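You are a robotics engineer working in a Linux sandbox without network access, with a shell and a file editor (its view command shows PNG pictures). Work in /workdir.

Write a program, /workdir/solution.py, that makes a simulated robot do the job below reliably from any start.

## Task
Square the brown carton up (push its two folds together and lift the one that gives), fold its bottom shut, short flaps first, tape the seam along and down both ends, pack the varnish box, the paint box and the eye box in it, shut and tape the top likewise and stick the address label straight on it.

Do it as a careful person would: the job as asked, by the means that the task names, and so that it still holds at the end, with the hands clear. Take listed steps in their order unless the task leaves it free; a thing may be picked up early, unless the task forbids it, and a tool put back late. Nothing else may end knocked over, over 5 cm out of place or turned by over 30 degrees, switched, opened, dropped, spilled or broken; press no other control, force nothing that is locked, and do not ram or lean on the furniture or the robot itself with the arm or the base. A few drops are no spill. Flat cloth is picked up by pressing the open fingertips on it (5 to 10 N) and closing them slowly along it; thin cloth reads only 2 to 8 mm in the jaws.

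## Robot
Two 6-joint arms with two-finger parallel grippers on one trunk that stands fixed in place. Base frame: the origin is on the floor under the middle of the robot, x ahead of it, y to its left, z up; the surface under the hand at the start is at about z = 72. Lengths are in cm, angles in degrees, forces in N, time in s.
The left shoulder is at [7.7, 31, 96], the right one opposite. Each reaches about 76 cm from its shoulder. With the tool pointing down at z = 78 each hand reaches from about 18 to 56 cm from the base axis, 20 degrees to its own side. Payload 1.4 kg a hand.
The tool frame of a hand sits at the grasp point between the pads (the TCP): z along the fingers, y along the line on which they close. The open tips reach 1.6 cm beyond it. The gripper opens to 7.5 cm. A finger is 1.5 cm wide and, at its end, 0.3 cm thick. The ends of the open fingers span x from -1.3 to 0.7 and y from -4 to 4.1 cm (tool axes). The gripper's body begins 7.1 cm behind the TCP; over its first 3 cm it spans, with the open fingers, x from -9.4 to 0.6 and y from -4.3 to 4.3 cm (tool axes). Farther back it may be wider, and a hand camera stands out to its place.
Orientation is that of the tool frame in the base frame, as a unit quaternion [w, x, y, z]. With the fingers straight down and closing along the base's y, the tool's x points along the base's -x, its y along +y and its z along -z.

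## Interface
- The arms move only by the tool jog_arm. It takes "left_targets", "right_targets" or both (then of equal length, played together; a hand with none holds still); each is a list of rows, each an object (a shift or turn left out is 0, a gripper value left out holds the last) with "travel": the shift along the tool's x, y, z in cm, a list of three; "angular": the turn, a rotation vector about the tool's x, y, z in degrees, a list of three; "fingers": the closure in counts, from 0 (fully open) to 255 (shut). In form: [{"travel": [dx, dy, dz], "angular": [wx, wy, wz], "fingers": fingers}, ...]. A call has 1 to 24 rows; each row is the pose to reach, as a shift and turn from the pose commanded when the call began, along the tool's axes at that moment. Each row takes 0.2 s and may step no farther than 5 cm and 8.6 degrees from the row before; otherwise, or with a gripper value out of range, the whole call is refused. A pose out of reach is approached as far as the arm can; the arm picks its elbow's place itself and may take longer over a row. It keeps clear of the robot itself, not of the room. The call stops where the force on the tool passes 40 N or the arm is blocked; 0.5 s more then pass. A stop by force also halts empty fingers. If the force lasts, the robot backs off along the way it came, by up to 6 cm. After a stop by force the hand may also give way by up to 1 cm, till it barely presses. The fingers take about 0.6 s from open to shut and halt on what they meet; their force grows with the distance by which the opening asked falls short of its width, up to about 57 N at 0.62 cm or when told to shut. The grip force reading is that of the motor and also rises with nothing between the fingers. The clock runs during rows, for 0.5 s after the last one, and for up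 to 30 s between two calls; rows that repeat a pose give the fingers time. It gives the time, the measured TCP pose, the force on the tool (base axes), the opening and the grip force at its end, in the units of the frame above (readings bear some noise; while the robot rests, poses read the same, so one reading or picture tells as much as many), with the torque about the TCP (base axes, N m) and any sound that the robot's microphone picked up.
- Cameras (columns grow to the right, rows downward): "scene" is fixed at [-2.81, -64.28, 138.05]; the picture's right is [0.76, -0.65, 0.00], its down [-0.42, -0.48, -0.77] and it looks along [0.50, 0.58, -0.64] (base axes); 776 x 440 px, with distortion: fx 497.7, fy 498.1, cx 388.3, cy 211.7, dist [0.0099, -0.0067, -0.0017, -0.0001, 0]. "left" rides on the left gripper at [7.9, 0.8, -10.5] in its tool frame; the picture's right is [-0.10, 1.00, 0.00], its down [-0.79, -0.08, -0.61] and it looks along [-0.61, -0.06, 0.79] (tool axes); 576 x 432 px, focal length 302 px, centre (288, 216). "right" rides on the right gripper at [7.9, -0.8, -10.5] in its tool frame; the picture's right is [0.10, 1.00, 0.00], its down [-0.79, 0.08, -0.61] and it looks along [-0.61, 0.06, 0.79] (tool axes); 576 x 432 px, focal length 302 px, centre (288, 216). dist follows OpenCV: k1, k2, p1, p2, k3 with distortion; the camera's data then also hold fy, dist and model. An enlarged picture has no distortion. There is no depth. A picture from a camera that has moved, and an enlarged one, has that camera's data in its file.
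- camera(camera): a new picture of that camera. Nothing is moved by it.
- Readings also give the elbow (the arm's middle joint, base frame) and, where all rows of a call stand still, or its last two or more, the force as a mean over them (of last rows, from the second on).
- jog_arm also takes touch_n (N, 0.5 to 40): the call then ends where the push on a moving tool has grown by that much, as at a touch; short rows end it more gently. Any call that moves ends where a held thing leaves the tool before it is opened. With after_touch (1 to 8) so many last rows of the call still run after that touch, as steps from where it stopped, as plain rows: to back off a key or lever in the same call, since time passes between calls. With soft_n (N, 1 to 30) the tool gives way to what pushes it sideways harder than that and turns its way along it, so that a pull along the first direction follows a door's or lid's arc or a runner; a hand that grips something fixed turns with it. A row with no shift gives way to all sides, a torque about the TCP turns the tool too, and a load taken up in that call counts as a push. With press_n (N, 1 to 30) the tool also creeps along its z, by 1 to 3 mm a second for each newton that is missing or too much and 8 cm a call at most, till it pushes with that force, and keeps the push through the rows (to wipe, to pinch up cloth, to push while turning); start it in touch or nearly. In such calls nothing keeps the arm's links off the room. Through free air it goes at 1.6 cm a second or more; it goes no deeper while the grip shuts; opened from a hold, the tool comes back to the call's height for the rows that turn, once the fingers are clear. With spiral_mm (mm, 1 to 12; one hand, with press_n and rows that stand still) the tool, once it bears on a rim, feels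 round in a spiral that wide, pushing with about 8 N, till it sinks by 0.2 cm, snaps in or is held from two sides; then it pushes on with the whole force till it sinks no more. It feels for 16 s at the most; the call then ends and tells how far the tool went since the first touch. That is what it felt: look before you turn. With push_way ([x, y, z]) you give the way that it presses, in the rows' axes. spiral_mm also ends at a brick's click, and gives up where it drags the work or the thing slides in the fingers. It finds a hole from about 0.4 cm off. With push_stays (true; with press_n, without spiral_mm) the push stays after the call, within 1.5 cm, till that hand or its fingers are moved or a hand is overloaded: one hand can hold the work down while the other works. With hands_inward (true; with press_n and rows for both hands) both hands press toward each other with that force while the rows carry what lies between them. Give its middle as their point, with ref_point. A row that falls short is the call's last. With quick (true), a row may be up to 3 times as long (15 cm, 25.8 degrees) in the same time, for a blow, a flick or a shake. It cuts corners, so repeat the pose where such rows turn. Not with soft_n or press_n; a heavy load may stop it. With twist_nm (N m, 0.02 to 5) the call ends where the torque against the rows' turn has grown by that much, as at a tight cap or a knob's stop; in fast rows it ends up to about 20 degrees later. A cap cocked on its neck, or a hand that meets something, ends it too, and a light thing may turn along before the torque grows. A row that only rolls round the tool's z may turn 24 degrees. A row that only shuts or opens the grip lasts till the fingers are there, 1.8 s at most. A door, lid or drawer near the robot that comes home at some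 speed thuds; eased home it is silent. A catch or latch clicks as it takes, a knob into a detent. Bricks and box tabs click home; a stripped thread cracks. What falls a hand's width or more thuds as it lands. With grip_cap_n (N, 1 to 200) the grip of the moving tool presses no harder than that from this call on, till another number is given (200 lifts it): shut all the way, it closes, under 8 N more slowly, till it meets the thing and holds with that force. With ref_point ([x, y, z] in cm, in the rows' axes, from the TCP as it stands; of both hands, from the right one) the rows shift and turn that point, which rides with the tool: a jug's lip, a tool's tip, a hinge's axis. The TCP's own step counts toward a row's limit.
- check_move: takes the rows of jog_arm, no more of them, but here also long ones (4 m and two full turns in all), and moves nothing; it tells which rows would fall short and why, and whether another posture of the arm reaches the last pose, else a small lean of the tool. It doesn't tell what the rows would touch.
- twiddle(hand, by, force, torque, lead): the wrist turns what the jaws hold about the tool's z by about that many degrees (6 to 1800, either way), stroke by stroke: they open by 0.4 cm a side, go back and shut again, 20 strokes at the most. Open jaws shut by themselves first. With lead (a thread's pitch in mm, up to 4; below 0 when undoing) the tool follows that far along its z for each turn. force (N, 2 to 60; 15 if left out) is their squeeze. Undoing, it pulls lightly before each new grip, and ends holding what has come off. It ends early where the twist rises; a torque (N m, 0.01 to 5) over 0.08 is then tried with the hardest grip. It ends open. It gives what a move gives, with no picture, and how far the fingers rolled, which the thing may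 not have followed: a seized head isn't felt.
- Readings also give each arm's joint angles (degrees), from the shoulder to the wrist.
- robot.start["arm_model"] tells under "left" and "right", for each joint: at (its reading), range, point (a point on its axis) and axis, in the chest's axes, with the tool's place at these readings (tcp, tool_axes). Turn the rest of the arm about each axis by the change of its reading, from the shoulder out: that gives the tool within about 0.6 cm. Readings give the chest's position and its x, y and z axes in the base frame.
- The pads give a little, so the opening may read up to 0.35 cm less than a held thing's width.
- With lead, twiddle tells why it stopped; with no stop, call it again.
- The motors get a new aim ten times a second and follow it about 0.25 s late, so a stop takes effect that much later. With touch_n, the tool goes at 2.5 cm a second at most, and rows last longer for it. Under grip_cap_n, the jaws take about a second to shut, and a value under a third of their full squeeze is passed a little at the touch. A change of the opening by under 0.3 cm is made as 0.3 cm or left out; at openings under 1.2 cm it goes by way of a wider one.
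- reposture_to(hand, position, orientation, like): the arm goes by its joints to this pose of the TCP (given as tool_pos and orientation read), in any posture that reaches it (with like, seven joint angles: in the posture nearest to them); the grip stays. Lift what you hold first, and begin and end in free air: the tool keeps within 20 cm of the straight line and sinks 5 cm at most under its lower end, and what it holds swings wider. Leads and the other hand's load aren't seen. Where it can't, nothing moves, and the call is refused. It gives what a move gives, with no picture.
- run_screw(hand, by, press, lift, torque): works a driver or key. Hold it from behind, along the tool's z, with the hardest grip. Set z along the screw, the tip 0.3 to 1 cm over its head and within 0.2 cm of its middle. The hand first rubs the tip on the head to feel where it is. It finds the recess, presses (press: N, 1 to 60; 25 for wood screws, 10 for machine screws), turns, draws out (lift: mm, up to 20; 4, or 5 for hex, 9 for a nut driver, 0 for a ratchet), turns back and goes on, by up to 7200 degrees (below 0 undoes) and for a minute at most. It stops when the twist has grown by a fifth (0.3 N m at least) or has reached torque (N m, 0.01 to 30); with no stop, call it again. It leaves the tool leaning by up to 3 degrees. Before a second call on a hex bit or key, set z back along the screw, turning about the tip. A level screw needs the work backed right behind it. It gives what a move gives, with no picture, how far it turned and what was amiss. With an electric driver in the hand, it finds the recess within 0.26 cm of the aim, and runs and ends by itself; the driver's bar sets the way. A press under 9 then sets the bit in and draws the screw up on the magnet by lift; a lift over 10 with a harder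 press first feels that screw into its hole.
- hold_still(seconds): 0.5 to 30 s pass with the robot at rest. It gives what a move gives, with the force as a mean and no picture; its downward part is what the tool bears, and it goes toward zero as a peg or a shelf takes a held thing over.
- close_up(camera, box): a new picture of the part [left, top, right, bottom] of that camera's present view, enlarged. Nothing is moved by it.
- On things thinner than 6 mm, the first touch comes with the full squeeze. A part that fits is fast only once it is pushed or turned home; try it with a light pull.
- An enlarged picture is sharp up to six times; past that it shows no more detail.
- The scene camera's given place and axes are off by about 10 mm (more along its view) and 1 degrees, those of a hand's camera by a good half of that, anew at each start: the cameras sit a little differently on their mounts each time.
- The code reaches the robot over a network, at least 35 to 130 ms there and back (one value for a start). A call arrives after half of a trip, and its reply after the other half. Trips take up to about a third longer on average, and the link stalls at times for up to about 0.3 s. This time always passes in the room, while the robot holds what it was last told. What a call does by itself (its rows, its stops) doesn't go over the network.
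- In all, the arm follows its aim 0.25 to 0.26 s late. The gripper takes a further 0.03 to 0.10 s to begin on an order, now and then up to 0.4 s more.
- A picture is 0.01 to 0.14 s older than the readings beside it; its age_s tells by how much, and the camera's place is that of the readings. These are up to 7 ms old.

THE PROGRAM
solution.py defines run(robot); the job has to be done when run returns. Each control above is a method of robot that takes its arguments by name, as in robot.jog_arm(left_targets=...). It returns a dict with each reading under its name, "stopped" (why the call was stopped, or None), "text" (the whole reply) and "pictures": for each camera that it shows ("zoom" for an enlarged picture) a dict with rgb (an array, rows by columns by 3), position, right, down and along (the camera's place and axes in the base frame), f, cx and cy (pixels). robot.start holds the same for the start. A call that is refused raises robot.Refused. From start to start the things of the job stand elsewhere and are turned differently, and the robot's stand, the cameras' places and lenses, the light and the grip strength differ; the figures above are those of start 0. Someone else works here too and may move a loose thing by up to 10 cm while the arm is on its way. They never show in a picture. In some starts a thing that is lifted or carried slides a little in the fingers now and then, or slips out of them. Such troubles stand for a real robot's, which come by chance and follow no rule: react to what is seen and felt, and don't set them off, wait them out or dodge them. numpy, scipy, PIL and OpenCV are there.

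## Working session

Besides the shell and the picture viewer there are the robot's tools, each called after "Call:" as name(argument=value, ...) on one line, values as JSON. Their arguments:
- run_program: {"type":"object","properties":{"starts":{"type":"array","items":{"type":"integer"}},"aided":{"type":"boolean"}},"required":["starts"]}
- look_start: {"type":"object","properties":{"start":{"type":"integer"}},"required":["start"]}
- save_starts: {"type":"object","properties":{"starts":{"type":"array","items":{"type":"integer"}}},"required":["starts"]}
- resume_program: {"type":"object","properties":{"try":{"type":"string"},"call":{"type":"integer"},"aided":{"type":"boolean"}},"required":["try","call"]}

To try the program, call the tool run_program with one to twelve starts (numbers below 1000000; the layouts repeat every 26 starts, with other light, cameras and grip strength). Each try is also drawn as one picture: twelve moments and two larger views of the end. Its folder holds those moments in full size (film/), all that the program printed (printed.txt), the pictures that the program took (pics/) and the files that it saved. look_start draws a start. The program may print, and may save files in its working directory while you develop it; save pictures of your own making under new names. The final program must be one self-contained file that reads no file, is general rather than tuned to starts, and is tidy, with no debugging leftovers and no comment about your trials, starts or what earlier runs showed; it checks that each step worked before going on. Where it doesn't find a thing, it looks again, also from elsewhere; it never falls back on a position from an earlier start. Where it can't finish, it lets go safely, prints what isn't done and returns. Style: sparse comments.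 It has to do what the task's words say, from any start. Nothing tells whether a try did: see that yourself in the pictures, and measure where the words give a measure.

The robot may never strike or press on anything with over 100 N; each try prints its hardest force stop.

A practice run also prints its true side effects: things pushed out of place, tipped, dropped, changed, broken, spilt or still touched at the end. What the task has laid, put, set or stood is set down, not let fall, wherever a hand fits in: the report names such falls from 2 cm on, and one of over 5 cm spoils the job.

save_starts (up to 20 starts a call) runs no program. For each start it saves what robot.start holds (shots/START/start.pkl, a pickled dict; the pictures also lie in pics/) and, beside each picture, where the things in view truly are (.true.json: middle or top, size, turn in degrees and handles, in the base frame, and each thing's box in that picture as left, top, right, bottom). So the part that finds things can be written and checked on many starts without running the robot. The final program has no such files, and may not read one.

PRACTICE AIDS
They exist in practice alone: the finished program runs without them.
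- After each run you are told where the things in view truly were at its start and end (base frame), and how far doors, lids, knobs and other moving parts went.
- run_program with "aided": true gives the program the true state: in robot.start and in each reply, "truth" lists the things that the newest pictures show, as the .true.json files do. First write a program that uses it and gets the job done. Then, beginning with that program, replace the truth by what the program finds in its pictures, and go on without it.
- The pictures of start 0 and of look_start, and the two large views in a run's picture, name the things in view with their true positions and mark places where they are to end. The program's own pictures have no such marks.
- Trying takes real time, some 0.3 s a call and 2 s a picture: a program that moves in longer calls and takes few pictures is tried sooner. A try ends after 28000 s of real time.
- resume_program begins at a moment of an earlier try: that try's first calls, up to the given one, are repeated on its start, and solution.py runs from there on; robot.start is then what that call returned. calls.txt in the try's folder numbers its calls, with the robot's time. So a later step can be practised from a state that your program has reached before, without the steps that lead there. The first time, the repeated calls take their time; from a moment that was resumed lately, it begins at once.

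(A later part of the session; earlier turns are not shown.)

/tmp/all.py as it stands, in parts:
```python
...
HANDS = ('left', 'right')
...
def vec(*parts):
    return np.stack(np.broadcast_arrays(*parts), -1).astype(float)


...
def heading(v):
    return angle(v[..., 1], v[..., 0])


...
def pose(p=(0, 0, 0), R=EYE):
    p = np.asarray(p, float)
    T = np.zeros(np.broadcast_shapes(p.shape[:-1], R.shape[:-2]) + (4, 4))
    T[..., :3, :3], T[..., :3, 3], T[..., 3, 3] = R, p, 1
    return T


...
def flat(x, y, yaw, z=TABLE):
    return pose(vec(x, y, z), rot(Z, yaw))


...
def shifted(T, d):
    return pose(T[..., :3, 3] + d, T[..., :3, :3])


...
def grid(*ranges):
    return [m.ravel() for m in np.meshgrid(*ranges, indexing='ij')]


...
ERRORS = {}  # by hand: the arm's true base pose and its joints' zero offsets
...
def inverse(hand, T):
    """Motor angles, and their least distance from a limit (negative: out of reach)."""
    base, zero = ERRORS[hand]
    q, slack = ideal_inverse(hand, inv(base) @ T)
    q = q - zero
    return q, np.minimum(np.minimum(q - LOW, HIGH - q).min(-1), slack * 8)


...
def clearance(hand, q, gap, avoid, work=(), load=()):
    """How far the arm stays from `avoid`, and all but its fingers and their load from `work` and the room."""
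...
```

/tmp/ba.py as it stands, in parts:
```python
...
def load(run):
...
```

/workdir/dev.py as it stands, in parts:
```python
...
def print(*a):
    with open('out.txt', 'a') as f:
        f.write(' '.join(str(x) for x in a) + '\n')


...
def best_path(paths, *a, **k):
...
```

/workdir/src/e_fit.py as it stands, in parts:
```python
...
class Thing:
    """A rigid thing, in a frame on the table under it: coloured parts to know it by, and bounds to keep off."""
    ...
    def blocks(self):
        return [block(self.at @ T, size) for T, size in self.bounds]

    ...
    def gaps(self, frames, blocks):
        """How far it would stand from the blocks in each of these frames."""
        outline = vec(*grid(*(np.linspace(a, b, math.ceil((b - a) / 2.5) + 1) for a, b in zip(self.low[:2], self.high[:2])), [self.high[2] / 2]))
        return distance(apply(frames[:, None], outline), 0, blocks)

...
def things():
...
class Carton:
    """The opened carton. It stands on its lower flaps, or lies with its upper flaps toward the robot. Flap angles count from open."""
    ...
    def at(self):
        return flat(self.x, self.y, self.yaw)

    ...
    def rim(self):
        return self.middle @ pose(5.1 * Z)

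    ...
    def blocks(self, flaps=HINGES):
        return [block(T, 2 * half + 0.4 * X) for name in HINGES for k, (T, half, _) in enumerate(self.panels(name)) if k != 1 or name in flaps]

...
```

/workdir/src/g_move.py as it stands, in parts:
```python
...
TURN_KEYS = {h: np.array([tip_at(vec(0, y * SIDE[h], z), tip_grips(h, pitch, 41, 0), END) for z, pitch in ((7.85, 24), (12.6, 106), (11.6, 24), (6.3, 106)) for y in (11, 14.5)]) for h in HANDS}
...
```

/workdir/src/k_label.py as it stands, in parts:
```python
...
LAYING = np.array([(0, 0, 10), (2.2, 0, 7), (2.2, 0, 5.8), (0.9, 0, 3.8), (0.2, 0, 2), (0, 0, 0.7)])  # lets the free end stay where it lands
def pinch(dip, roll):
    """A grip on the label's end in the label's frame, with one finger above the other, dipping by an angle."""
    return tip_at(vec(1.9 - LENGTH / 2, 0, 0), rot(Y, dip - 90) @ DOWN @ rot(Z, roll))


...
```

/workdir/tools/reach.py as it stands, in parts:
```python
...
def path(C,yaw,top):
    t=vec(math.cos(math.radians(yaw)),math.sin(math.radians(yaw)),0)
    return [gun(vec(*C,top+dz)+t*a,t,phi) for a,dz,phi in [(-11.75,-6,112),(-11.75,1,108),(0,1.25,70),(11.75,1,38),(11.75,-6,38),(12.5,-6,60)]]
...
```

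```bash
cd /workdir && cat tools/ns.py | head -40; cat > /tmp/t1.py <<'E'
import sys;sys.path.insert(0,'/workdir/tools')
from ns import *
ERRORS.update({h:(pose(),np.zeros(6)) for h in HANDS})
for place in [(39.5,-13,0),(39.5,-14,3),(43.5,-14,3),(39.5,-20,3),(43,-18,10)]:
  c=Carton(*place,lower=90).closed
  for x in (-3.3,3.3):
    for roll in (90,270):
      goal=c.rim@flat(x,0,-90,0.05)
      L=np.concatenate([LAYING,[(-3.5,0,1.3),(-5,0,5)]])
      q,room=inverse('left',goal@shifted(pinch(25,roll),L))
      print(place,x,roll,room.round(0),q[-3].round(0),q[-1].round(0))
E
python3 /tmp/t1.py
```

```text
"""from ns import *: the final code's names, for offline use."""
import glob,json,pickle,sys,os,time,types
exec(compile(''.join(open(f).read() for f in sorted(glob.glob('/workdir/src/*.py'))),'/tmp/all.py','exec'))
open('/tmp/all.py','w').write(''.join(open(f).read() for f in sorted(glob.glob('/workdir/src/*.py'))))
np.set_printoptions(precision=2,suppress=True,linewidth=170)
ERRORS.update({h:(pose(),np.zeros(6)) for h in HANDS})
def log(t):
    f=open(glob.glob(f'/workdir/runs/{t}*')[0]+'/log.pkl','rb');L=[]
    while True:
        try: L.append(pickle.load(f))
        except EOFError: return L
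def views_of(run, ns=None):
    """Pictures of a try as placed Views, with .truth, .n, .entry"""
    d=glob.glob(f'/workdir/runs/{run}*')[0];V=[]
    fs=sorted((f for f in glob.glob(d+'/pics/*.png') if '/000_' not in f),key=lambda f:int(f.split('/')[-1].split('_')[0]))
    L=[e for e in log(run) if e['pics']]
    for f,e in zip(fs[len(fs)-len(L):],L):
        if ns and e['n'] not in ns: continue
        cam,p=next(iter(e['pics'].items()))
        v=View(e['cam'],{**p,'rgb':cv2.imread(f)[:,:,::-1]},{h:types.SimpleNamespace(**e['arms'][h]) for h in HANDS})
        v.truth,v.n,v.entry,v.file=e['r'].get('truth'),e['n'],e,f
        if 'greys' in e['plain']:
            ERRORS.update(e['errors']);v.place(e['plain']['mounts']);v.grey=e['plain']['greys'][v.camera]
        V.append(v)
    return V
def save(f,im): cv2.imwrite(f,np.ascontiguousarray(im[:,:,::-1]))
def sheet(ims,cols,w=384,f='/tmp/m.png'):
    ims=[cv2.resize(i,(w,w*i.shape[0]//i.shape[1]),interpolation=cv2.INTER_AREA) for i in ims];H=max(i.shape[0] for i in ims)
    ims=[np.pad(i,((0,H-i.shape[0]),(0,0),(0,0))) for i in ims];ims+=[ims[0]*0]*(-len(ims)%cols)
    save(f,np.concatenate([np.concatenate(ims[i:i+cols],1) for i in range(0,len(ims),cols)]))
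def cal(s):
    V,mounts,E,P=pickle.load(open(f'/workdir/cache/cal{s}.pkl','rb'));ERRORS.update(E)
    return V,mounts,P,{t['name']:t for v in V for t in v.truth or []}
def outline(v,parts,im=None,col=(0,255,0),k=1):
    im=cv2.resize(v.rgb,None,fx=k,fy=k,interpolation=cv2.INTER_CUBIC) if im is None else im
    for faces,_ in parts:
        px,d=v.project(faces[0])
        if (d>1).all(): cv2.polylines(im,list((((px+.5)*k-.5)*16).round().astype(np.int32)),True,col,1,cv2.LINE_AA,4)
    return im
def crop(v,im,P,k=1,m=15):
(39.5, -13, 0) -3.3 90 [ 2.  4.  4.  3.  3.  2. -2. -4.] [  41.   35.  133.  -42.   47. -116.] [  34.   21.  139.  -30.   42. -122.]
(39.5, -13, 0) -3.3 270 [39. 41. 41. 40. 39. 39. 36. 34.] [ 33.  43. 112. -25.  41.  57.] [ 27.  32. 117. -13.  36.  50.]
(39.5, -13, 0) 3.3 90 [ -3.  -1.  -1.  -2.  -3.  -3.  -8. -10.] [  35.   41.  118.  -29.   42. -121.] [  29.   29.  123.  -18.   37. -128.]
(39.5, -13, 0) 3.3 270 [35. 37. 37. 36. 36. 35. 33. 32.] [ 29.  51.  93. -11.  37.  52.] [23. 42. 98.  0. 34. 45.]
(39.5, -14, 3) -3.3 90 [7. 8. 8. 7. 7. 7. 4. 2.] [  44.   35.  132.  -45.   52. -111.] [  38.   21.  140.  -36.   47. -116.]
(39.5, -14, 3) -3.3 270 [43. 44. 44. 43. 43. 43. 39. 38.] [ 35.  43. 114. -30.  45.  62.] [ 29.  31. 120. -20.  40.  56.]
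(39.5, -14, 3) 3.3 90 [ 1.  3.  3.  2.  2.  1. -2. -4.] [  37.   41.  119.  -34.   46. -117.] [  31.   28.  126.  -24.   41. -122.]
(39.5, -14, 3) 3.3 270 [39. 40. 40. 39. 39. 39. 36. 35.] [ 30.  50.  96. -16.  41.  57.] [ 25.  40. 103.  -7.  37.  51.]
(43.5, -14, 3) -3.3 90 [ 4.  5.  5.  4.  4.  4.  0. -1.] [  40.   38.  124.  -38.   48. -114.] [  34.   25.  131.  -29.   44. -119.]
(43.5, -14, 3) -3.3 270 [40. 42. 42. 41. 40. 40. 37. 36.] [ 32.  47. 103. -22.  42.  59.] [ 27.  36. 110. -13.  38.  53.]
(43.5, -14, 3) 3.3 90 [-1.  1.  1. -1. -1. -1. -5. -7.] [  34.   45.  109.  -26.   44. -119.] [  28.   33.  116.  -17.   39. -125.]
(43.5, -14, 3) 3.3 270 [37. 38. 38. 38. 37. 37. 34. 33.] [28. 56. 83. -7. 39. 55.] [23. 47. 90.  1. 35. 49.]
(39.5, -20, 3) -3.3 90 [11. 12. 12. 11. 11. 11.  9.  8.] [  51.   41.  121.  -42.   57. -107.] [  46.   27.  131.  -36.   53. -110.]
(39.5, -20, 3) -3.3 270 [48. 49. 49. 48. 48. 48. 45. 44.] [ 41.  48. 103. -28.  50.  67.] [ 37.  36. 113. -22.  46.  63.]
(39.5, -20, 3) 3.3 90 [6. 7. 7. 7. 6. 6. 4. 3.] [  44.   46.  108.  -32.   51. -112.] [  39.   34.  118.  -26.   47. -115.]
(39.5, -20, 3) 3.3 270 [43. 45. 45. 44. 43. 43. 41. 40.] [ 36.  56.  86. -15.  45.  63.] [ 31.  45.  95. -10.  42.  58.]
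(43, -18, 10) -3.3 90 [14. 14. 14. 14. 14. 14. 12. 11.] [  49.   41.  121.  -43.   62. -104.] [  44.   27.  132.  -39.   58. -107.]
(43, -18, 10) -3.3 270 [48. 47. 47. 48. 48. 48. 49. 47.] [ 39.  48. 105. -31.  53.  70.] [ 34.  35. 115. -27.  49.  66.]
(43, -18, 10) 3.3 90 [ 9. 10. 10. 10.  9.  9.  7.  6.] [  41.   46.  110.  -34.   55. -109.] [  36.   33.  120.  -30.   51. -112.]
(43, -18, 10) 3.3 270 [46. 48. 48. 47. 47. 46. 44. 43.] [ 33.  55.  89. -19.  48.  66.] [ 28.  43.  99. -15.  45.  62.]
```

```bash
cd /workdir && cat > /tmp/t2.py <<'E'
import sys;sys.path.insert(0,'/workdir/tools')
from ns import *
L=pickle.load(open('cache/layouts.pkl','rb'))
for s in sorted(L):
    F,e,sd=L[s];T=things()
    for k,A in F.items(): T[k].at=A
    c=Carton(max(39.5,e+8.5),-14,3,lower=90).closed
    obs=c.blocks()+T['label feeder'].blocks()+T['leaflet'].blocks()
    out=[]
    for r in (90,270):
        dip,roll=grid(np.arange(0,61,5),(r,))
        grips = pose(vec(-2.6, 0, 7.6)) @ pinch(dip, roll)
        paths = T['label feeder'].at@np.stack([grips @ pose(-5 * Z), grips, shifted(grips, vec(-2, 0, 2)), shifted(grips, vec(-4, 0, 9))], 1)
        i,sc=best_path({'left':paths},(dip/12)**2,3,[],obs,(),1.5)
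        q,room=inverse('left',paths[i])
        out.append('r%d dip %d sc %.0f room %s cl %s q %s'%(r,dip[i],sc,room.min().round(0),clearance('left',q,3,[],obs).min().round(1),q[1].round(0)))
    A=F['label feeder'];print(s,A[:2,3].round(0),heading(A[:3,0]).round(0),*out)
E
python3 /tmp/t2.py | sed 's/  */ /g'
```

```text
0 [62. 6.] 14.0 r90 dip 40 sc 14 room 47.0 cl 0.3 q [ 41. 57. 78. 10. 129. -48.] r270 dip 20 sc 31 room 1.0 cl -0.4 q [ 37. 53. 114. -47. 137. 113.]
1 [60. 9.] 22.0 r90 dip 45 sc 15 room 47.0 cl 0.7 q [ 41. 56. 76. 24. 129. -36.] r270 dip 5 sc 60 room 9.0 cl -1.7 q [ 42. 65. 115. -79. 153. 100.]
2 [55. 2.] -14.0 r90 dip 20 sc 8 room 22.0 cl 0.2 q [ 46. 50. 126. -63. 120. -78.] r270 dip 20 sc 4 room 9.0 cl 0.9 q [ 33. 49. 136. -74. 108. 97.]
3 [67. 18.] -1.0 r90 dip 15 sc 2 room 14.0 cl 5.4 q [ 23. 58. 116. -68. 111. -84.] r270 dip 15 sc 2 room 7.0 cl 5.4 q [ 10. 56. 123. -74. 99. 92.]
4 [54. 12.] 0.0 r90 dip 20 sc 3 room 22.0 cl 3.6 q [ 43. 47. 135. -66. 130. -72.] r270 dip 25 sc 4 room 12.0 cl 3.6 q [ 29. 41. 147. -70. 117. 104.]
5 [57. 2.] 0.0 r90 dip 45 sc 17 room 56.0 cl 0.3 q [ 45. 47. 94. 4. 120. -54.] r270 dip 25 sc 7 room 5.0 cl 0.6 q [ 40. 46. 125. -50. 126. 109.]
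6 [62. 10.] -1.0 r90 dip 10 sc 1 room 6.0 cl 3.5 q [ 37. 61. 117. -76. 126. -83.] r270 dip 20 sc 3 room 16.0 cl 3.5 q [ 25. 50. 129. -67. 112. 99.]
7 [63. 10.] -29.0 r90 dip 20 sc 3 room 15.0 cl 5.4 q [ 20. 51. 126. -67. 81. -93.] r270 dip 15 sc 2 room 11.0 cl 5.4 q [ 7. 57. 120. -71. 68. 84.]
8 [58. 7.] 0.0 r90 dip 10 sc 7 room 10.0 cl 0.2 q [ 45. 61. 118. -75. 134. -80.] r270 dip 20 sc 4 room 13.0 cl 0.6 q [ 33. 49. 133. -68. 121. 103.]
9 [53. 12.] -19.0 r90 dip 30 sc 6 room 17.0 cl 5.4 q [ 32. 36. 147. -62. 102. -83.] r270 dip 25 sc 4 room 7.0 cl 5.4 q [ 14. 42. 150. -77. 86. 88.]
10 [51. 27.] -12.0 r90 dip 35 sc 9 room 7.0 cl 5.4 q [ 6. 28. 158. -61. 85. -94.] r270 dip 30 sc 6 room 12.0 cl 5.4 q [-15. 34. 154. -65. 67. 76.]
11 [55. 4.] 14.0 r90 dip 45 sc 17 room 48.0 cl 0.3 q [ 48. 50. 86. 18. 128. -37.] r270 dip 5 sc 63 room 3.0 cl -1.7 q [ 48. 64. 122. -85. 152. 99.]
12 [63. 7.] 0.0 r90 dip 40 sc 13 room 54.0 cl 0.4 q [ 37. 48. 97. -9. 117. -64.] r270 dip 25 sc 4 room 13.0 cl 1.3 q [ 29. 48. 121. -51. 116. 103.]
13 [61. 17.] 12.0 r90 dip 10 sc 1 room 10.0 cl 4.7 q [ 34. 61. 118. -74. 135. -80.] r270 dip 15 sc 3 room 5.0 cl 5.4 q [ 23. 54. 133. -79. 124. 100.]
14 [54. 21.] -0.0 r90 dip 25 sc 4 room 16.0 cl 4.8 q [ 27. 41. 147. -71. 114. -78.] r270 dip 30 sc 6 room 12.0 cl 5.4 q [ 9. 35. 152. -67. 97. 94.]
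15 [70. 9.] -29.0 r90 dip 10 sc 1 room 8.0 cl 4.7 q [ 18. 64. 107. -71. 79. -92.] r270 dip 10 sc 1 room 15.0 cl 4.7 q [ 7. 67. 99. -65. 68. 86.]
16 [67. 15.] -17.0 r90 dip 15 sc 2 room 9.0 cl 5.4 q [ 19. 57. 119. -71. 92. -89.] r270 dip 15 sc 2 room 11.0 cl 5.4 q [ 6. 58. 117. -70. 80. 87.]
17 [56. 5.] -10.0 r90 dip 15 sc 2 room 10.0 cl 1.3 q [ 44. 55. 126. -73. 123. -80.] r270 dip 20 sc 3 room 9.0 cl 1.8 q [ 31. 49. 136. -74. 109. 97.]
18 [52. 30.] 32.0 r90 dip 10 sc 1 room 9.0 cl 4.7 q [ 30. 57. 134. -79. 151. -72.] r270 dip 20 sc 217 room -3.0 cl 3.1 q [ 20. 45. 152. -77. 137. 113.]
19 [62. 14.] 35.0 r90 dip 30 sc 7 room 30.0 cl 1.0 q [ 38. 66. 65. 22. 146. -31.] r270 dip 5 sc 68 room 3.0 cl -1.8 q [ 38. 66. 106. -65. 162. 106.]
20 [70. 14.] 12.0 r90 dip 0 sc 0 room 7.0 cl 2.6 q [ 32. 79. 84. -73. 134. -90.] r270 dip 10 sc 1 room 13.0 cl 1.3 q [ 23. 64. 107. -69. 125. 97.]
21 [53. 17.] 0.0 r90 dip 25 sc 4 room 22.0 cl 3.9 q [ 36. 41. 144. -65. 122. -73.] r270 dip 30 sc 6 room 12.0 cl 5.4 q [ 19. 35. 153. -66. 107. 100.]
22 [69. 16.] -12.0 r90 dip 15 sc 2 room 13.0 cl 5.4 q [ 20. 59. 113. -67. 97. -88.] r270 dip 15 sc 2 room 13.0 cl 5.4 q [ 7. 59. 114. -68. 85. 89.]
23 [61. 21.] -15.0 r90 dip 20 sc 4 room 5.0 cl 5.4 q [ 14. 49. 137. -76. 89. -90.] r270 dip 20 sc 3 room 10.0 cl 5.4 q [ -1. 49. 134. -72. 75. 84.]
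24 [63. 16.] 18.0 r90 dip 5 sc 0 room 11.0 cl 2.5 q [ 36. 69. 103. -73. 144. -83.] r270 dip 10 sc 1 room 6.0 cl 1.6 q [ 28. 60. 123. -78. 135. 100.]
25 [52. 7.] -0.0 r90 dip 20 sc 5 room 31.0 cl 0.5 q [ 50. 48. 128. -57. 136. -68.] r270 dip 25 sc 5 room 5.0 cl 1.6 q [ 39. 41. 143. -63. 124. 108.]
```

```bash
cd /workdir && python3 tools/dry.py 2,3 v | grep -v "flank\|^ *\[" | cut -c1-200 | head -120
```

```text
--- 2 calls 348 rows 2675 pics 85 cpu 13
== survey call 0 t 0
== square call 0 t 0
  score 67 ['left', 'right'] ['folding_place', 'station'] 10 10 [1.8 1.8 5.4 5.4 5.2 5.4 0.4 1.2] [1.8 1.8 5.4 5.4 5.4 5.4 5.4 5.4] z [ 0.69 -0.66 -0.31] x [-0.41  0.   -0.91]
  score 29 ['left', 'right'] ['square_up', 'opening_place'] 4 24 [3.5 0.6 4.6 1.8 1.8] [5.4 5.4 5.4 2.7 1.8 1.8] z [ 0.11 -0.43 -0.9 ] x [-0.99 -0.16 -0.05]
2 > pick left paint box
8 > release left [56. 26.]
12 > pick left varnish box
19 > release left [40. 32.]
  score 29 ['left', 'right'] ['square_up', 'opening_place'] 4 24 [3.5 0.6 4.6 1.8 1.8] [5.4 5.4 5.4 2.7 1.8 1.8] z [ 0.11 -0.43 -0.9 ] x [-0.99 -0.16 -0.05]
25 > slide flat carton [46.2 -8.2] {'right': array([[  0., -11.,   1.],
  score 68 ['left'] ['f', 'slide'] 34 [-1.4 -1.4 -0.4  1.3] z [ 0.49 -0.41 -0.77] x [-0.74 -0.67 -0.11]
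  score 20 ['left', 'right'] ['square_up', 'opening_place'] 4 24 [3.5 0.6 4.6 1.8 1.8] [5.4 5.4 5.4 2.7 1.8 1.8] z [ 0.11 -0.43 -0.9 ] x [-0.99 -0.16 -0.05]
35 > open_flat 20
== stand call 61 t 0
61 > carry (43.5 -6.0) yaw 0.0 skew 0.0 n0 f0 l0 r0 0.7
== seal1 call 73 t 0
75 > fold right right 110
91 > fold left left 110
108 > trap_short_flaps
  score 12 ['right'] ['trap_short_flaps', 'palm'] 0 [5.4 5.4 5.4] z [ 0.12  0.72 -0.68] x [-0.13  0.69  0.71]
129 > fold right far 90
  tape place 46 -19.0 43.0
147 > carry (46.0 -19.0) yaw 43.0 skew 0.0 n46 f48 l85 r85
158 > pick right tape gun
164 > release right [ 53. -56.]
169 > pick right tape gun
221 > release right [ 53. -56.]
229 > carry (43.5 -6.0) yaw 0.0 skew 0.0 n90 f90 l90 r90
== turn call 240 t 0
240 > carry (43.5 -6.0) yaw 0.0 skew 0.0 n0 f0 l0 r0
252 > carry (43.5 -6.0) yaw 0.0 skew 0.0 n0 f0 l0 r0
== pack call 265 t 0
265 > pick left varnish box
  score 107 ['left'] ['f', 'pick'] 23 [ 5.4  5.4 -0.3 -0.6] z [ 0.09 -0.15 -0.98] x [-0.49  0.85 -0.17]
273 > release left [42. -4.]
277 > slide varnish box [42. -4.] {'left': array([[ 0. ,  0. ,  4.3],
  score 19 ['left'] ['f', 'slide'] 5 [1.2 0.1 0.1 1.2] z [ 0.    0.17 -0.98] x [-0.34 -0.93 -0.16]
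285 > slide varnish box [42. -4.] {'left': array([[ 0. ,  0. ,  4.3],
  score 19 ['left'] ['f', 'slide'] 5 [1.2 0.1 0.1 1.2] z [ 0.    0.17 -0.98] x [-0.34 -0.93 -0.16]
292 > pick left varnish box
  score 105 ['left'] ['f', 'pick'] 20 [ 0.9 -0.6 -0.3 -0.6] z [-0.   -0.17 -0.98] x [ 0.    0.98 -0.17]
  lack 0.8 left ['f', 'pick', 'go']
299 > release left [42. -4.]
303 > slide varnish box [42. -4.] {'left': array([[ 0. ,  0. ,  4.3],
  score 19 ['left'] ['f', 'slide'] 5 [1.2 0.1 0.1 1.2] z [ 0.    0.17 -0.98] x [-0.34 -0.93 -0.16]
311 > slide varnish box [42. -4.] {'left': array([[ 0. ,  0. ,  4.3],
  score 19 ['left'] ['f', 'slide'] 5 [1.2 0.1 0.1 1.2] z [ 0.    0.17 -0.98] x [-0.34 -0.93 -0.16]
318 > pick left varnish box
  score 105 ['left'] ['f', 'pick'] 20 [ 0.9 -0.6 -0.3 -0.6] z [-0.   -0.17 -0.98] x [ 0.    0.98 -0.17]
  lack 0.8 left ['f', 'pick', 'go']
325 > release left [42. -4.]
329 > pick right varnish box
  score 82 ['right'] ['f', 'pick'] 25 [-0.5 -1.3  5.4  4.9  1.5  0.2 -0.8] z [ 0.  0. -1.] x [-0. -1.  0.]
341 > release right [47.1 -5.5] 2.5
348 > pick left paint box
  score 256 ['left'] ['f', 'pick'] 16 [5.4 2.1 1.1 0.6] z [-0.   -0.5  -0.87] x [ 0.    0.87 -0.5 ]
TROUBLE 348 the left hand cannot reach its work ['hand_over', 'shift_box', 'shift', 'pick', 'choose']
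CRASH ZeroDivisionError('division by zero') [('attempt', 1963)]
--- 3 calls 337 rows 2602 pics 87 cpu 11
== survey call 0 t 0
== square call 0 t 0
2 > slide paint box [50.9 10.9] {'left': array([[ 0. ,  0. ,  3.2],
10 > pick left paint box
17 > release left [41. 18.]
23 > slide flat carton [ 46.3 -15. ] {'right': array([[  0., -11.,   1.],
33 > open_flat 20
== stand call 59 t 0
59 > carry (39.5 -13.0) yaw 0.0 skew 0.0 n0 f0 l0 r0 0.7
== seal1 call 71 t 0
73 > fold right right 110
90 > fold left left 110
108 > trap_short_flaps
129 > fold right far 90
  tape place 46.0 -19.0 43.0
146 > carry (46.0 -19.0) yaw 43.0 skew 0.0 n46 f48 l85 r85
157 > pick right tape gun
163 > release right [ 50. -54.]
168 > pick right tape gun
220 > release right [ 50. -54.]
227 > carry (39.5 -13.0) yaw 0.0 skew 0.0 n90 f90 l90 r90
== turn call 238 t 0
238 > carry (39.5 -13.0) yaw 0.0 skew 0.0 n0 f0 l0 r0
250 > carry (39.5 -13.0) yaw 0.0 skew 0.0 n0 f0 l0 r0
== pack call 264 t 0
264 > pick left varnish box
270 > release left [35.  8.]
274 > pick right varnish box
  score 25 ['right'] ['f', 'pick'] 26 [5.4 4.  5.4 4.3 1.  0.5 0.4] z [ 0.08 -0.04 -1.  ] x [ 0.86 -0.5   0.09]
285 > release right [ 43.1 -13.5] 2.5
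292 > pick left paint box
298 > release left [37. 16.]
302 > pick right paint box
  score 96 ['right'] ['f', 'pick'] 2 [ 5.4  5.4  5.4  2.2 -0.3 -0.5 -0.8] z [-0.09  0.15 -0.98] x [-0.49  0.85  0.17]
315 > release right [ 36.3 -16. ] 2.5
322 > slide eye box [62.4  4.1] {'left': array([[ 0. ,  0. ,  2.8],
330 > slide eye box [62.4  4.1] {'left': array([[ 0. ,  0. ,  2.8],
337 > pick left eye box
  score 228 ['left'] ['f', 'pick'] -6 [3.  1.4 3.7 3.4] z [ 0.45  0.22 -0.87] x [0.78 0.38 0.5 ]
TROUBLE 337 the left hand cannot reach its work ['hand_over', 'shift_box', 'shift', 'pick', 'choose']
CRASH ZeroDivisionError('division by zero') [('attempt', 1963)]
```

Call:
look_start(start=2)

```text
clock: 0.0
left_tool_pos: [28.27, 43.32, 98.76]
left_orientation: [0.0, 0.0, 1.0, 0.002]
left_contact_force: [0.2, 0.1, -0.3]
left_moment: [0.01, 0.02, 0.0]
left_finger_gap: 7.5
left_gripper_force: 0.0
left_joint angles: [-26.5, 5.5, 0.0, 97.1, 77.3, 90.2, -26.4]
left_elbow: [10.11, 31.99, 122.3]
right_tool_pos: [27.89, -18.59, 102.05]
right_orientation: [0.002, -0.001, 1.0, -0.003]
right_contact_force: [0.0, -0.6, -0.3]
right_moment: [-0.01, 0.02, 0.03]
right_finger_gap: 7.5
right_gripper_force: 0.0
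right_joint angles: [23.8, 3.7, 0.0, 91.5, 84.7, 90.5, 23.6]
right_elbow: [9.4, -28.5, 122.31]
chest position: [-0.01, -0.0, 95.98]
chest axes: [[1.0, -0.0004, 0.0], [0.0004, 1.0, 0.0], [0.0, 0.0, 1.0]]
pictures: runs/077_start2/pics/000_scene.png, runs/077_start2/pics/000_right.png, runs/077_start2/pics/000_left.png
```

View /workdir/runs/077_start2/pics/000_scene.png

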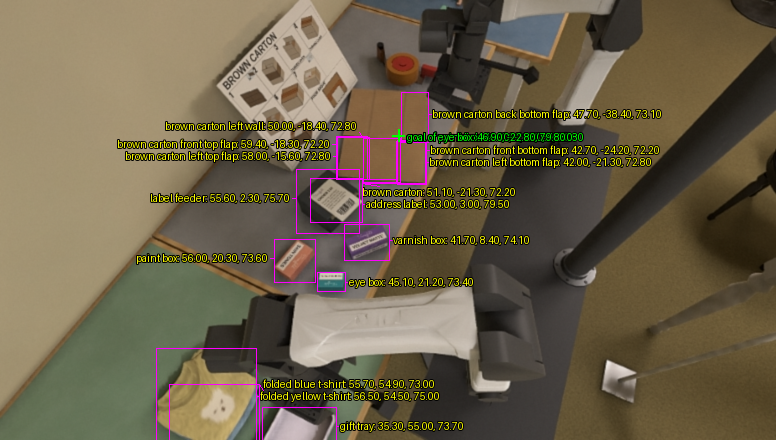

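```bash
cd /workdir && python3 - <<'E'
import pickle,glob,numpy as np,json
for s in range(60):
    try: st=pickle.load(open(f'shots/{s}/start.pkl','rb'))
    except: continue
    p=st['pictures']['scene'];print(s,np.round(p['position']),np.round(p['along'],2),p['rgb'].shape,round(p['f']),'chest',np.round(st['chest position']))
for d in sorted(glob.glob('runs/05[56]*'))+sorted(glob.glob('runs/07[47]*')):
    j=json.load(open(d+'/pics/000_scene.json')) if glob.glob(d+'/pics/000_scene.json') else None
    if j: print(d,np.round(j['position']))
E
```

```text
0 [ -3. -64. 138.] [ 0.5   0.58 -0.64] (440, 776, 3) 498 chest [-0.  0. 96.]
1 [  6. -74. 132.] [ 0.33  0.7  -0.63] (440, 776, 3) 544 chest [ 0.  0. 96.]
2 [ 19.  46. 164.] [ 0.21 -0.46 -0.86] (440, 776, 3) 398 chest [-0. -0. 96.]
3 [ 19.  61. 161.] [ 0.2  -0.53 -0.82] (440, 776, 3) 426 chest [-0. -0. 96.]
4 [-31. -81. 217.] [ 0.41  0.4  -0.82] (440, 776, 3) 609 chest [ 0.  0. 96.]
5 [ 29. -89. 138.] [ 0.15  0.7  -0.7 ] (440, 776, 3) 560 chest [ 0.  0. 96.]
6 [ -2.  35. 164.] [ 0.43 -0.47 -0.77] (440, 776, 3) 579 chest [-0.  0. 96.]
7 [ 16. -99. 164.] [ 0.28  0.65 -0.7 ] (440, 776, 3) 609 chest [ 0.  0. 96.]
8 [-14.  53. 193.] [ 0.4  -0.43 -0.8 ] (440, 776, 3) 609 chest [ 0. -0. 96.]
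9 [ 29. -61. 146.] [ 0.17  0.59 -0.79] (440, 776, 3) 558 chest [ 0. -0. 96.]
10 [ 17. -72. 136.] [ 0.31  0.66 -0.68] (440, 776, 3) 542 chest [ 0. -0. 96.]
11 [ -0. -78. 132.] [ 0.41  0.65 -0.64] (440, 776, 3) 565 chest [ 0.  0. 96.]
12 [ 13. -90. 178.] [ 0.25  0.54 -0.8 ] (440, 776, 3) 609 chest [ 0.  0. 96.]
13 [ -0.  21. 199.] [ 0.36 -0.22 -0.91] (440, 776, 3) 609 chest [-0. -0. 96.]
14 [ 21. -69. 132.] [ 0.23  0.77 -0.59] (440, 776, 3) 582 chest [ 0. -0. 96.]
15 [ 25. -71. 143.] [ 0.23  0.61 -0.76] (440, 776, 3) 571 chest [ 0.  0. 96.]
16 [ 23.  52. 163.] [ 0.23 -0.59 -0.78] (440, 776, 3) 609 chest [ 0.  0. 96.]
17 [ 15. -72. 144.] [ 0.29  0.56 -0.77] (440, 776, 3) 591 chest [-0. -0. 96.]
18 [ 21. -71. 136.] [ 0.29  0.68 -0.68] (440, 776, 3) 576 chest [ 0.  0. 96.]
19 [ 31.  69. 133.] [ 0.13 -0.79 -0.59] (440, 776, 3) 597 chest [-0.  0. 96.]
20 [ 36. -74. 137.] [ 0.08  0.73 -0.68] (440, 776, 3) 565 chest [ 0. -0. 96.]
21 [  1. -66. 135.] [ 0.43  0.64 -0.64] (440, 776, 3) 589 chest [ 0. -0. 96.]
22 [-19. -81. 211.] [ 0.39  0.45 -0.8 ] (440, 776, 3) 609 chest [ 0. -0. 96.]
23 [ 21. -65. 179.] [ 0.24  0.51 -0.82] (440, 776, 3) 609 chest [-0.  0. 96.]
24 [  8.  50. 168.] [ 0.28 -0.44 -0.85] (440, 776, 3) 411 chest [-0.  0. 96.]
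25 [ 13. -70. 148.] [ 0.34  0.51 -0.79] (440, 776, 3) 603 chest [-0.  0. 96.]
runs/055_start26 [  5. -68. 139.]
runs/055_start27 [ 19. -77. 133.]
runs/055_start29 [ 14.  50. 161.]
runs/055_start33 [ 14.  47. 161.]
runs/055_start38 [ 20. -73. 147.]
runs/055_start46 [ 35. -69. 145.]
runs/056_start26 [  5. -68. 139.]
runs/056_start28 [  8. -64. 146.]
runs/056_start31 [  7.  39. 167.]
runs/056_start35 [ 22. -66. 137.]
runs/056_start40 [ 12. -66. 133.]
runs/056_start51 [  9. -74. 142.]
runs/077_start2 [ 19.  46. 164.]
```

```bash
cd /workdir && cat > /tmp/t3.py <<'E'
import sys;sys.path.insert(0,'/workdir/tools')
from ns import *
L=pickle.load(open('cache/layouts.pkl','rb'))
s=int(sys.argv[1]);F,e,sd=L[s];T=things()
for k,A in F.items(): T[k].at=A
fixed=T['label feeder'].blocks()+T['leaflet'].blocks()+T['tape gun'].blocks()
x0=max(39.5,e+8.5)
for yaw in (-9,0,9,18):
  for y in range(-28,-8,3):
    f=flat(x0,y,yaw);o=[]
    for h in HANDS:
        q,room=inverse(h,f@TURN_KEYS[h]);o+=[room.round(0),clearance(h,q,0,fixed).min().round(1)]
    print(yaw,y,'gap',Thing('s',(-15,-16,0),(15,16,8)).gaps(f[None],fixed).round(1),Thing('s',(-13,-11,0),(13,11,8)).gaps(f[None],fixed).round(1),*o)
E
python3 /tmp/t3.py 2 | sed 's/  */ /g'
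```

```text
-9 -28 gap [2.9] [8.2] [ 39. 35. -55. -46. 44. 41. -51. -41.] 0.3 [ 22. 19. -8. -16. 22. 19. 2. -6.] 1.8
-9 -25 gap [5.9] [10.] [ 35. 32. -44. -35. 41. 38. -39. -31.] 0.2 [25. 21. -1. -7. 25. 21. 8. 2.] 1.8
-9 -22 gap [3.6] [8.6] [ 31. 29. -33. -26. 38. 35. -28. -21.] 0.2 [24. 24. 5. -1. 23. 24. 14. 8.] 1.8
-9 -19 gap [0.7] [5.7] [ 28. 26. -23. -18. 35. 33. -19. -13.] -0.1 [20. 23. 10. 5. 19. 23. 19. 14.] 1.8
-9 -16 gap [-2.] [2.8] [ 26. 24. -15. -11. 33. 31. -10. -6.] -1.2 [13. 19. 15. 10. 16. 19. 24. 19.] 1.8
-9 -13 gap [-3.5] [-0.2] [23. 22. -7. -5. 31. 30. -3. 0.] -0.9 [ 7. 13. 20. 15. 14. 16. 29. 25.] 1.8
-9 -10 gap [-3.5] [-2.9] [21. 21. -1. 0. 29. 29. 4. 5.] -0.8 [ 3. 7. 24. 20. 13. 13. 34. 30.] 1.8
0 -28 gap [4.9] [10.] [ 37. 32. -17. -3. 42. 38. -13. 1.] 0.9 [ 18. 16. -28. -30. 18. 16. -22. -23.] 1.8
0 -25 gap [4.4] [9.8] [32. 28. -5. 8. 38. 34. -1. 12.] 0.3 [ 20. 17. -18. -29. 20. 17. -8. -22.] 1.8
0 -22 gap [1.5] [6.8] [28. 24. 6. 17. 35. 31. 11. 22.] 0.3 [ 23. 19. -10. -20. 23. 19. -0. -9.] 1.8
0 -19 gap [-1.4] [3.9] [25. 20. 16. 25. 32. 28. 21. 31.] -0.0 [ 26. 22. -4. -11. 26. 22. 5. -2.] 1.8
0 -16 gap [-3.5] [1.] [21. 17. 24. 32. 29. 26. 29. 38.] -0.4 [27. 26. 1. -5. 27. 26. 10. 4.] 1.8
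0 -13 gap [-3.5] [-1.9] [18. 15. 31. 30. 26. 23. 37. 40.] -0.4 [23. 28. 6. 0. 24. 27. 15. 10.] 1.8
0 -10 gap [-3.5] [-3.5] [15. 12. 31. 28. 24. 22. 40. 38.] -0.0 [17. 25. 10. 5. 22. 24. 19. 14.] 1.8
9 -28 gap [5.9] [10.] [38. 32. 18. 36. 43. 38. 22. 41.] 0.8 [ 16. 16. -31. -47. 16. 16. -27. -44.] 1.8
9 -25 gap [3.] [8.4] [33. 27. 31. 48. 39. 34. 35. 50.] 0.3 [ 16. 16. -29. -36. 16. 16. -23. -33.] 1.8
9 -22 gap [0.1] [5.4] [28. 23. 43. 48. 35. 30. 48. 48.] 0.3 [ 18. 16. -28. -30. 18. 16. -21. -23.] 1.8
9 -19 gap [-2.8] [2.5] [24. 18. 49. 47. 31. 27. 49. 47.] 0.3 [ 20. 18. -27. -28. 20. 18. -19. -22.] 1.8
9 -16 gap [-3.5] [-0.4] [20. 14. 48. 47. 28. 23. 48. 47.] 0.3 [ 24. 20. -19. -27. 24. 20. -8. -20.] 1.8
9 -13 gap [-3.5] [-3.3] [15. 10. 47. 46. 24. 20. 47. 46.] 0.3 [ 27. 23. -12. -25. 27. 23. -2. -14.] 1.8
9 -10 gap [-3.5] [-3.5] [12. 6. 46. 45. 21. 17. 46. 45.] 0.5 [ 32. 27. -8. -18. 32. 27. 2. -6.] 1.8
18 -28 gap [5.] [10.] [42. 36. 43. 45. 48. 42. 43. 45.] 1.1 [ 17. 17. -51. -69. 17. 12. -48. -66.] 1.4
18 -25 gap [2.] [7.3] [37. 31. 46. 48. 43. 38. 46. 48.] 0.7 [ 16. 17. -43. -60. 16. 17. -40. -57.] 1.8
18 -22 gap [-0.9] [4.4] [32. 26. 49. 51. 39. 33. 49. 51.] 0.3 [ 16. 16. -36. -52. 16. 16. -33. -49.] 1.8
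18 -19 gap [-3.5] [1.5] [27. 21. 52. 52. 34. 29. 52. 52.] 0.5 [ 17. 16. -31. -45. 17. 16. -27. -42.] 1.8
18 -16 gap [-3.5] [-1.4] [22. 16. 52. 50. 30. 25. 52. 50.] 0.8 [ 19. 17. -28. -40. 19. 17. -23. -36.] 1.8
18 -13 gap [-3.5] [-3.5] [17. 10. 50. 49. 26. 21. 50. 49.] 0.3 [ 21. 19. -26. -35. 21. 19. -20. -32.] 1.8
18 -10 gap [-3.5] [-3.5] [12. 5. 49. 47. 22. 17. 49. 47.] -1.3 [ 24. 21. -24. -32. 24. 21. -18. -28.] 1.8
```

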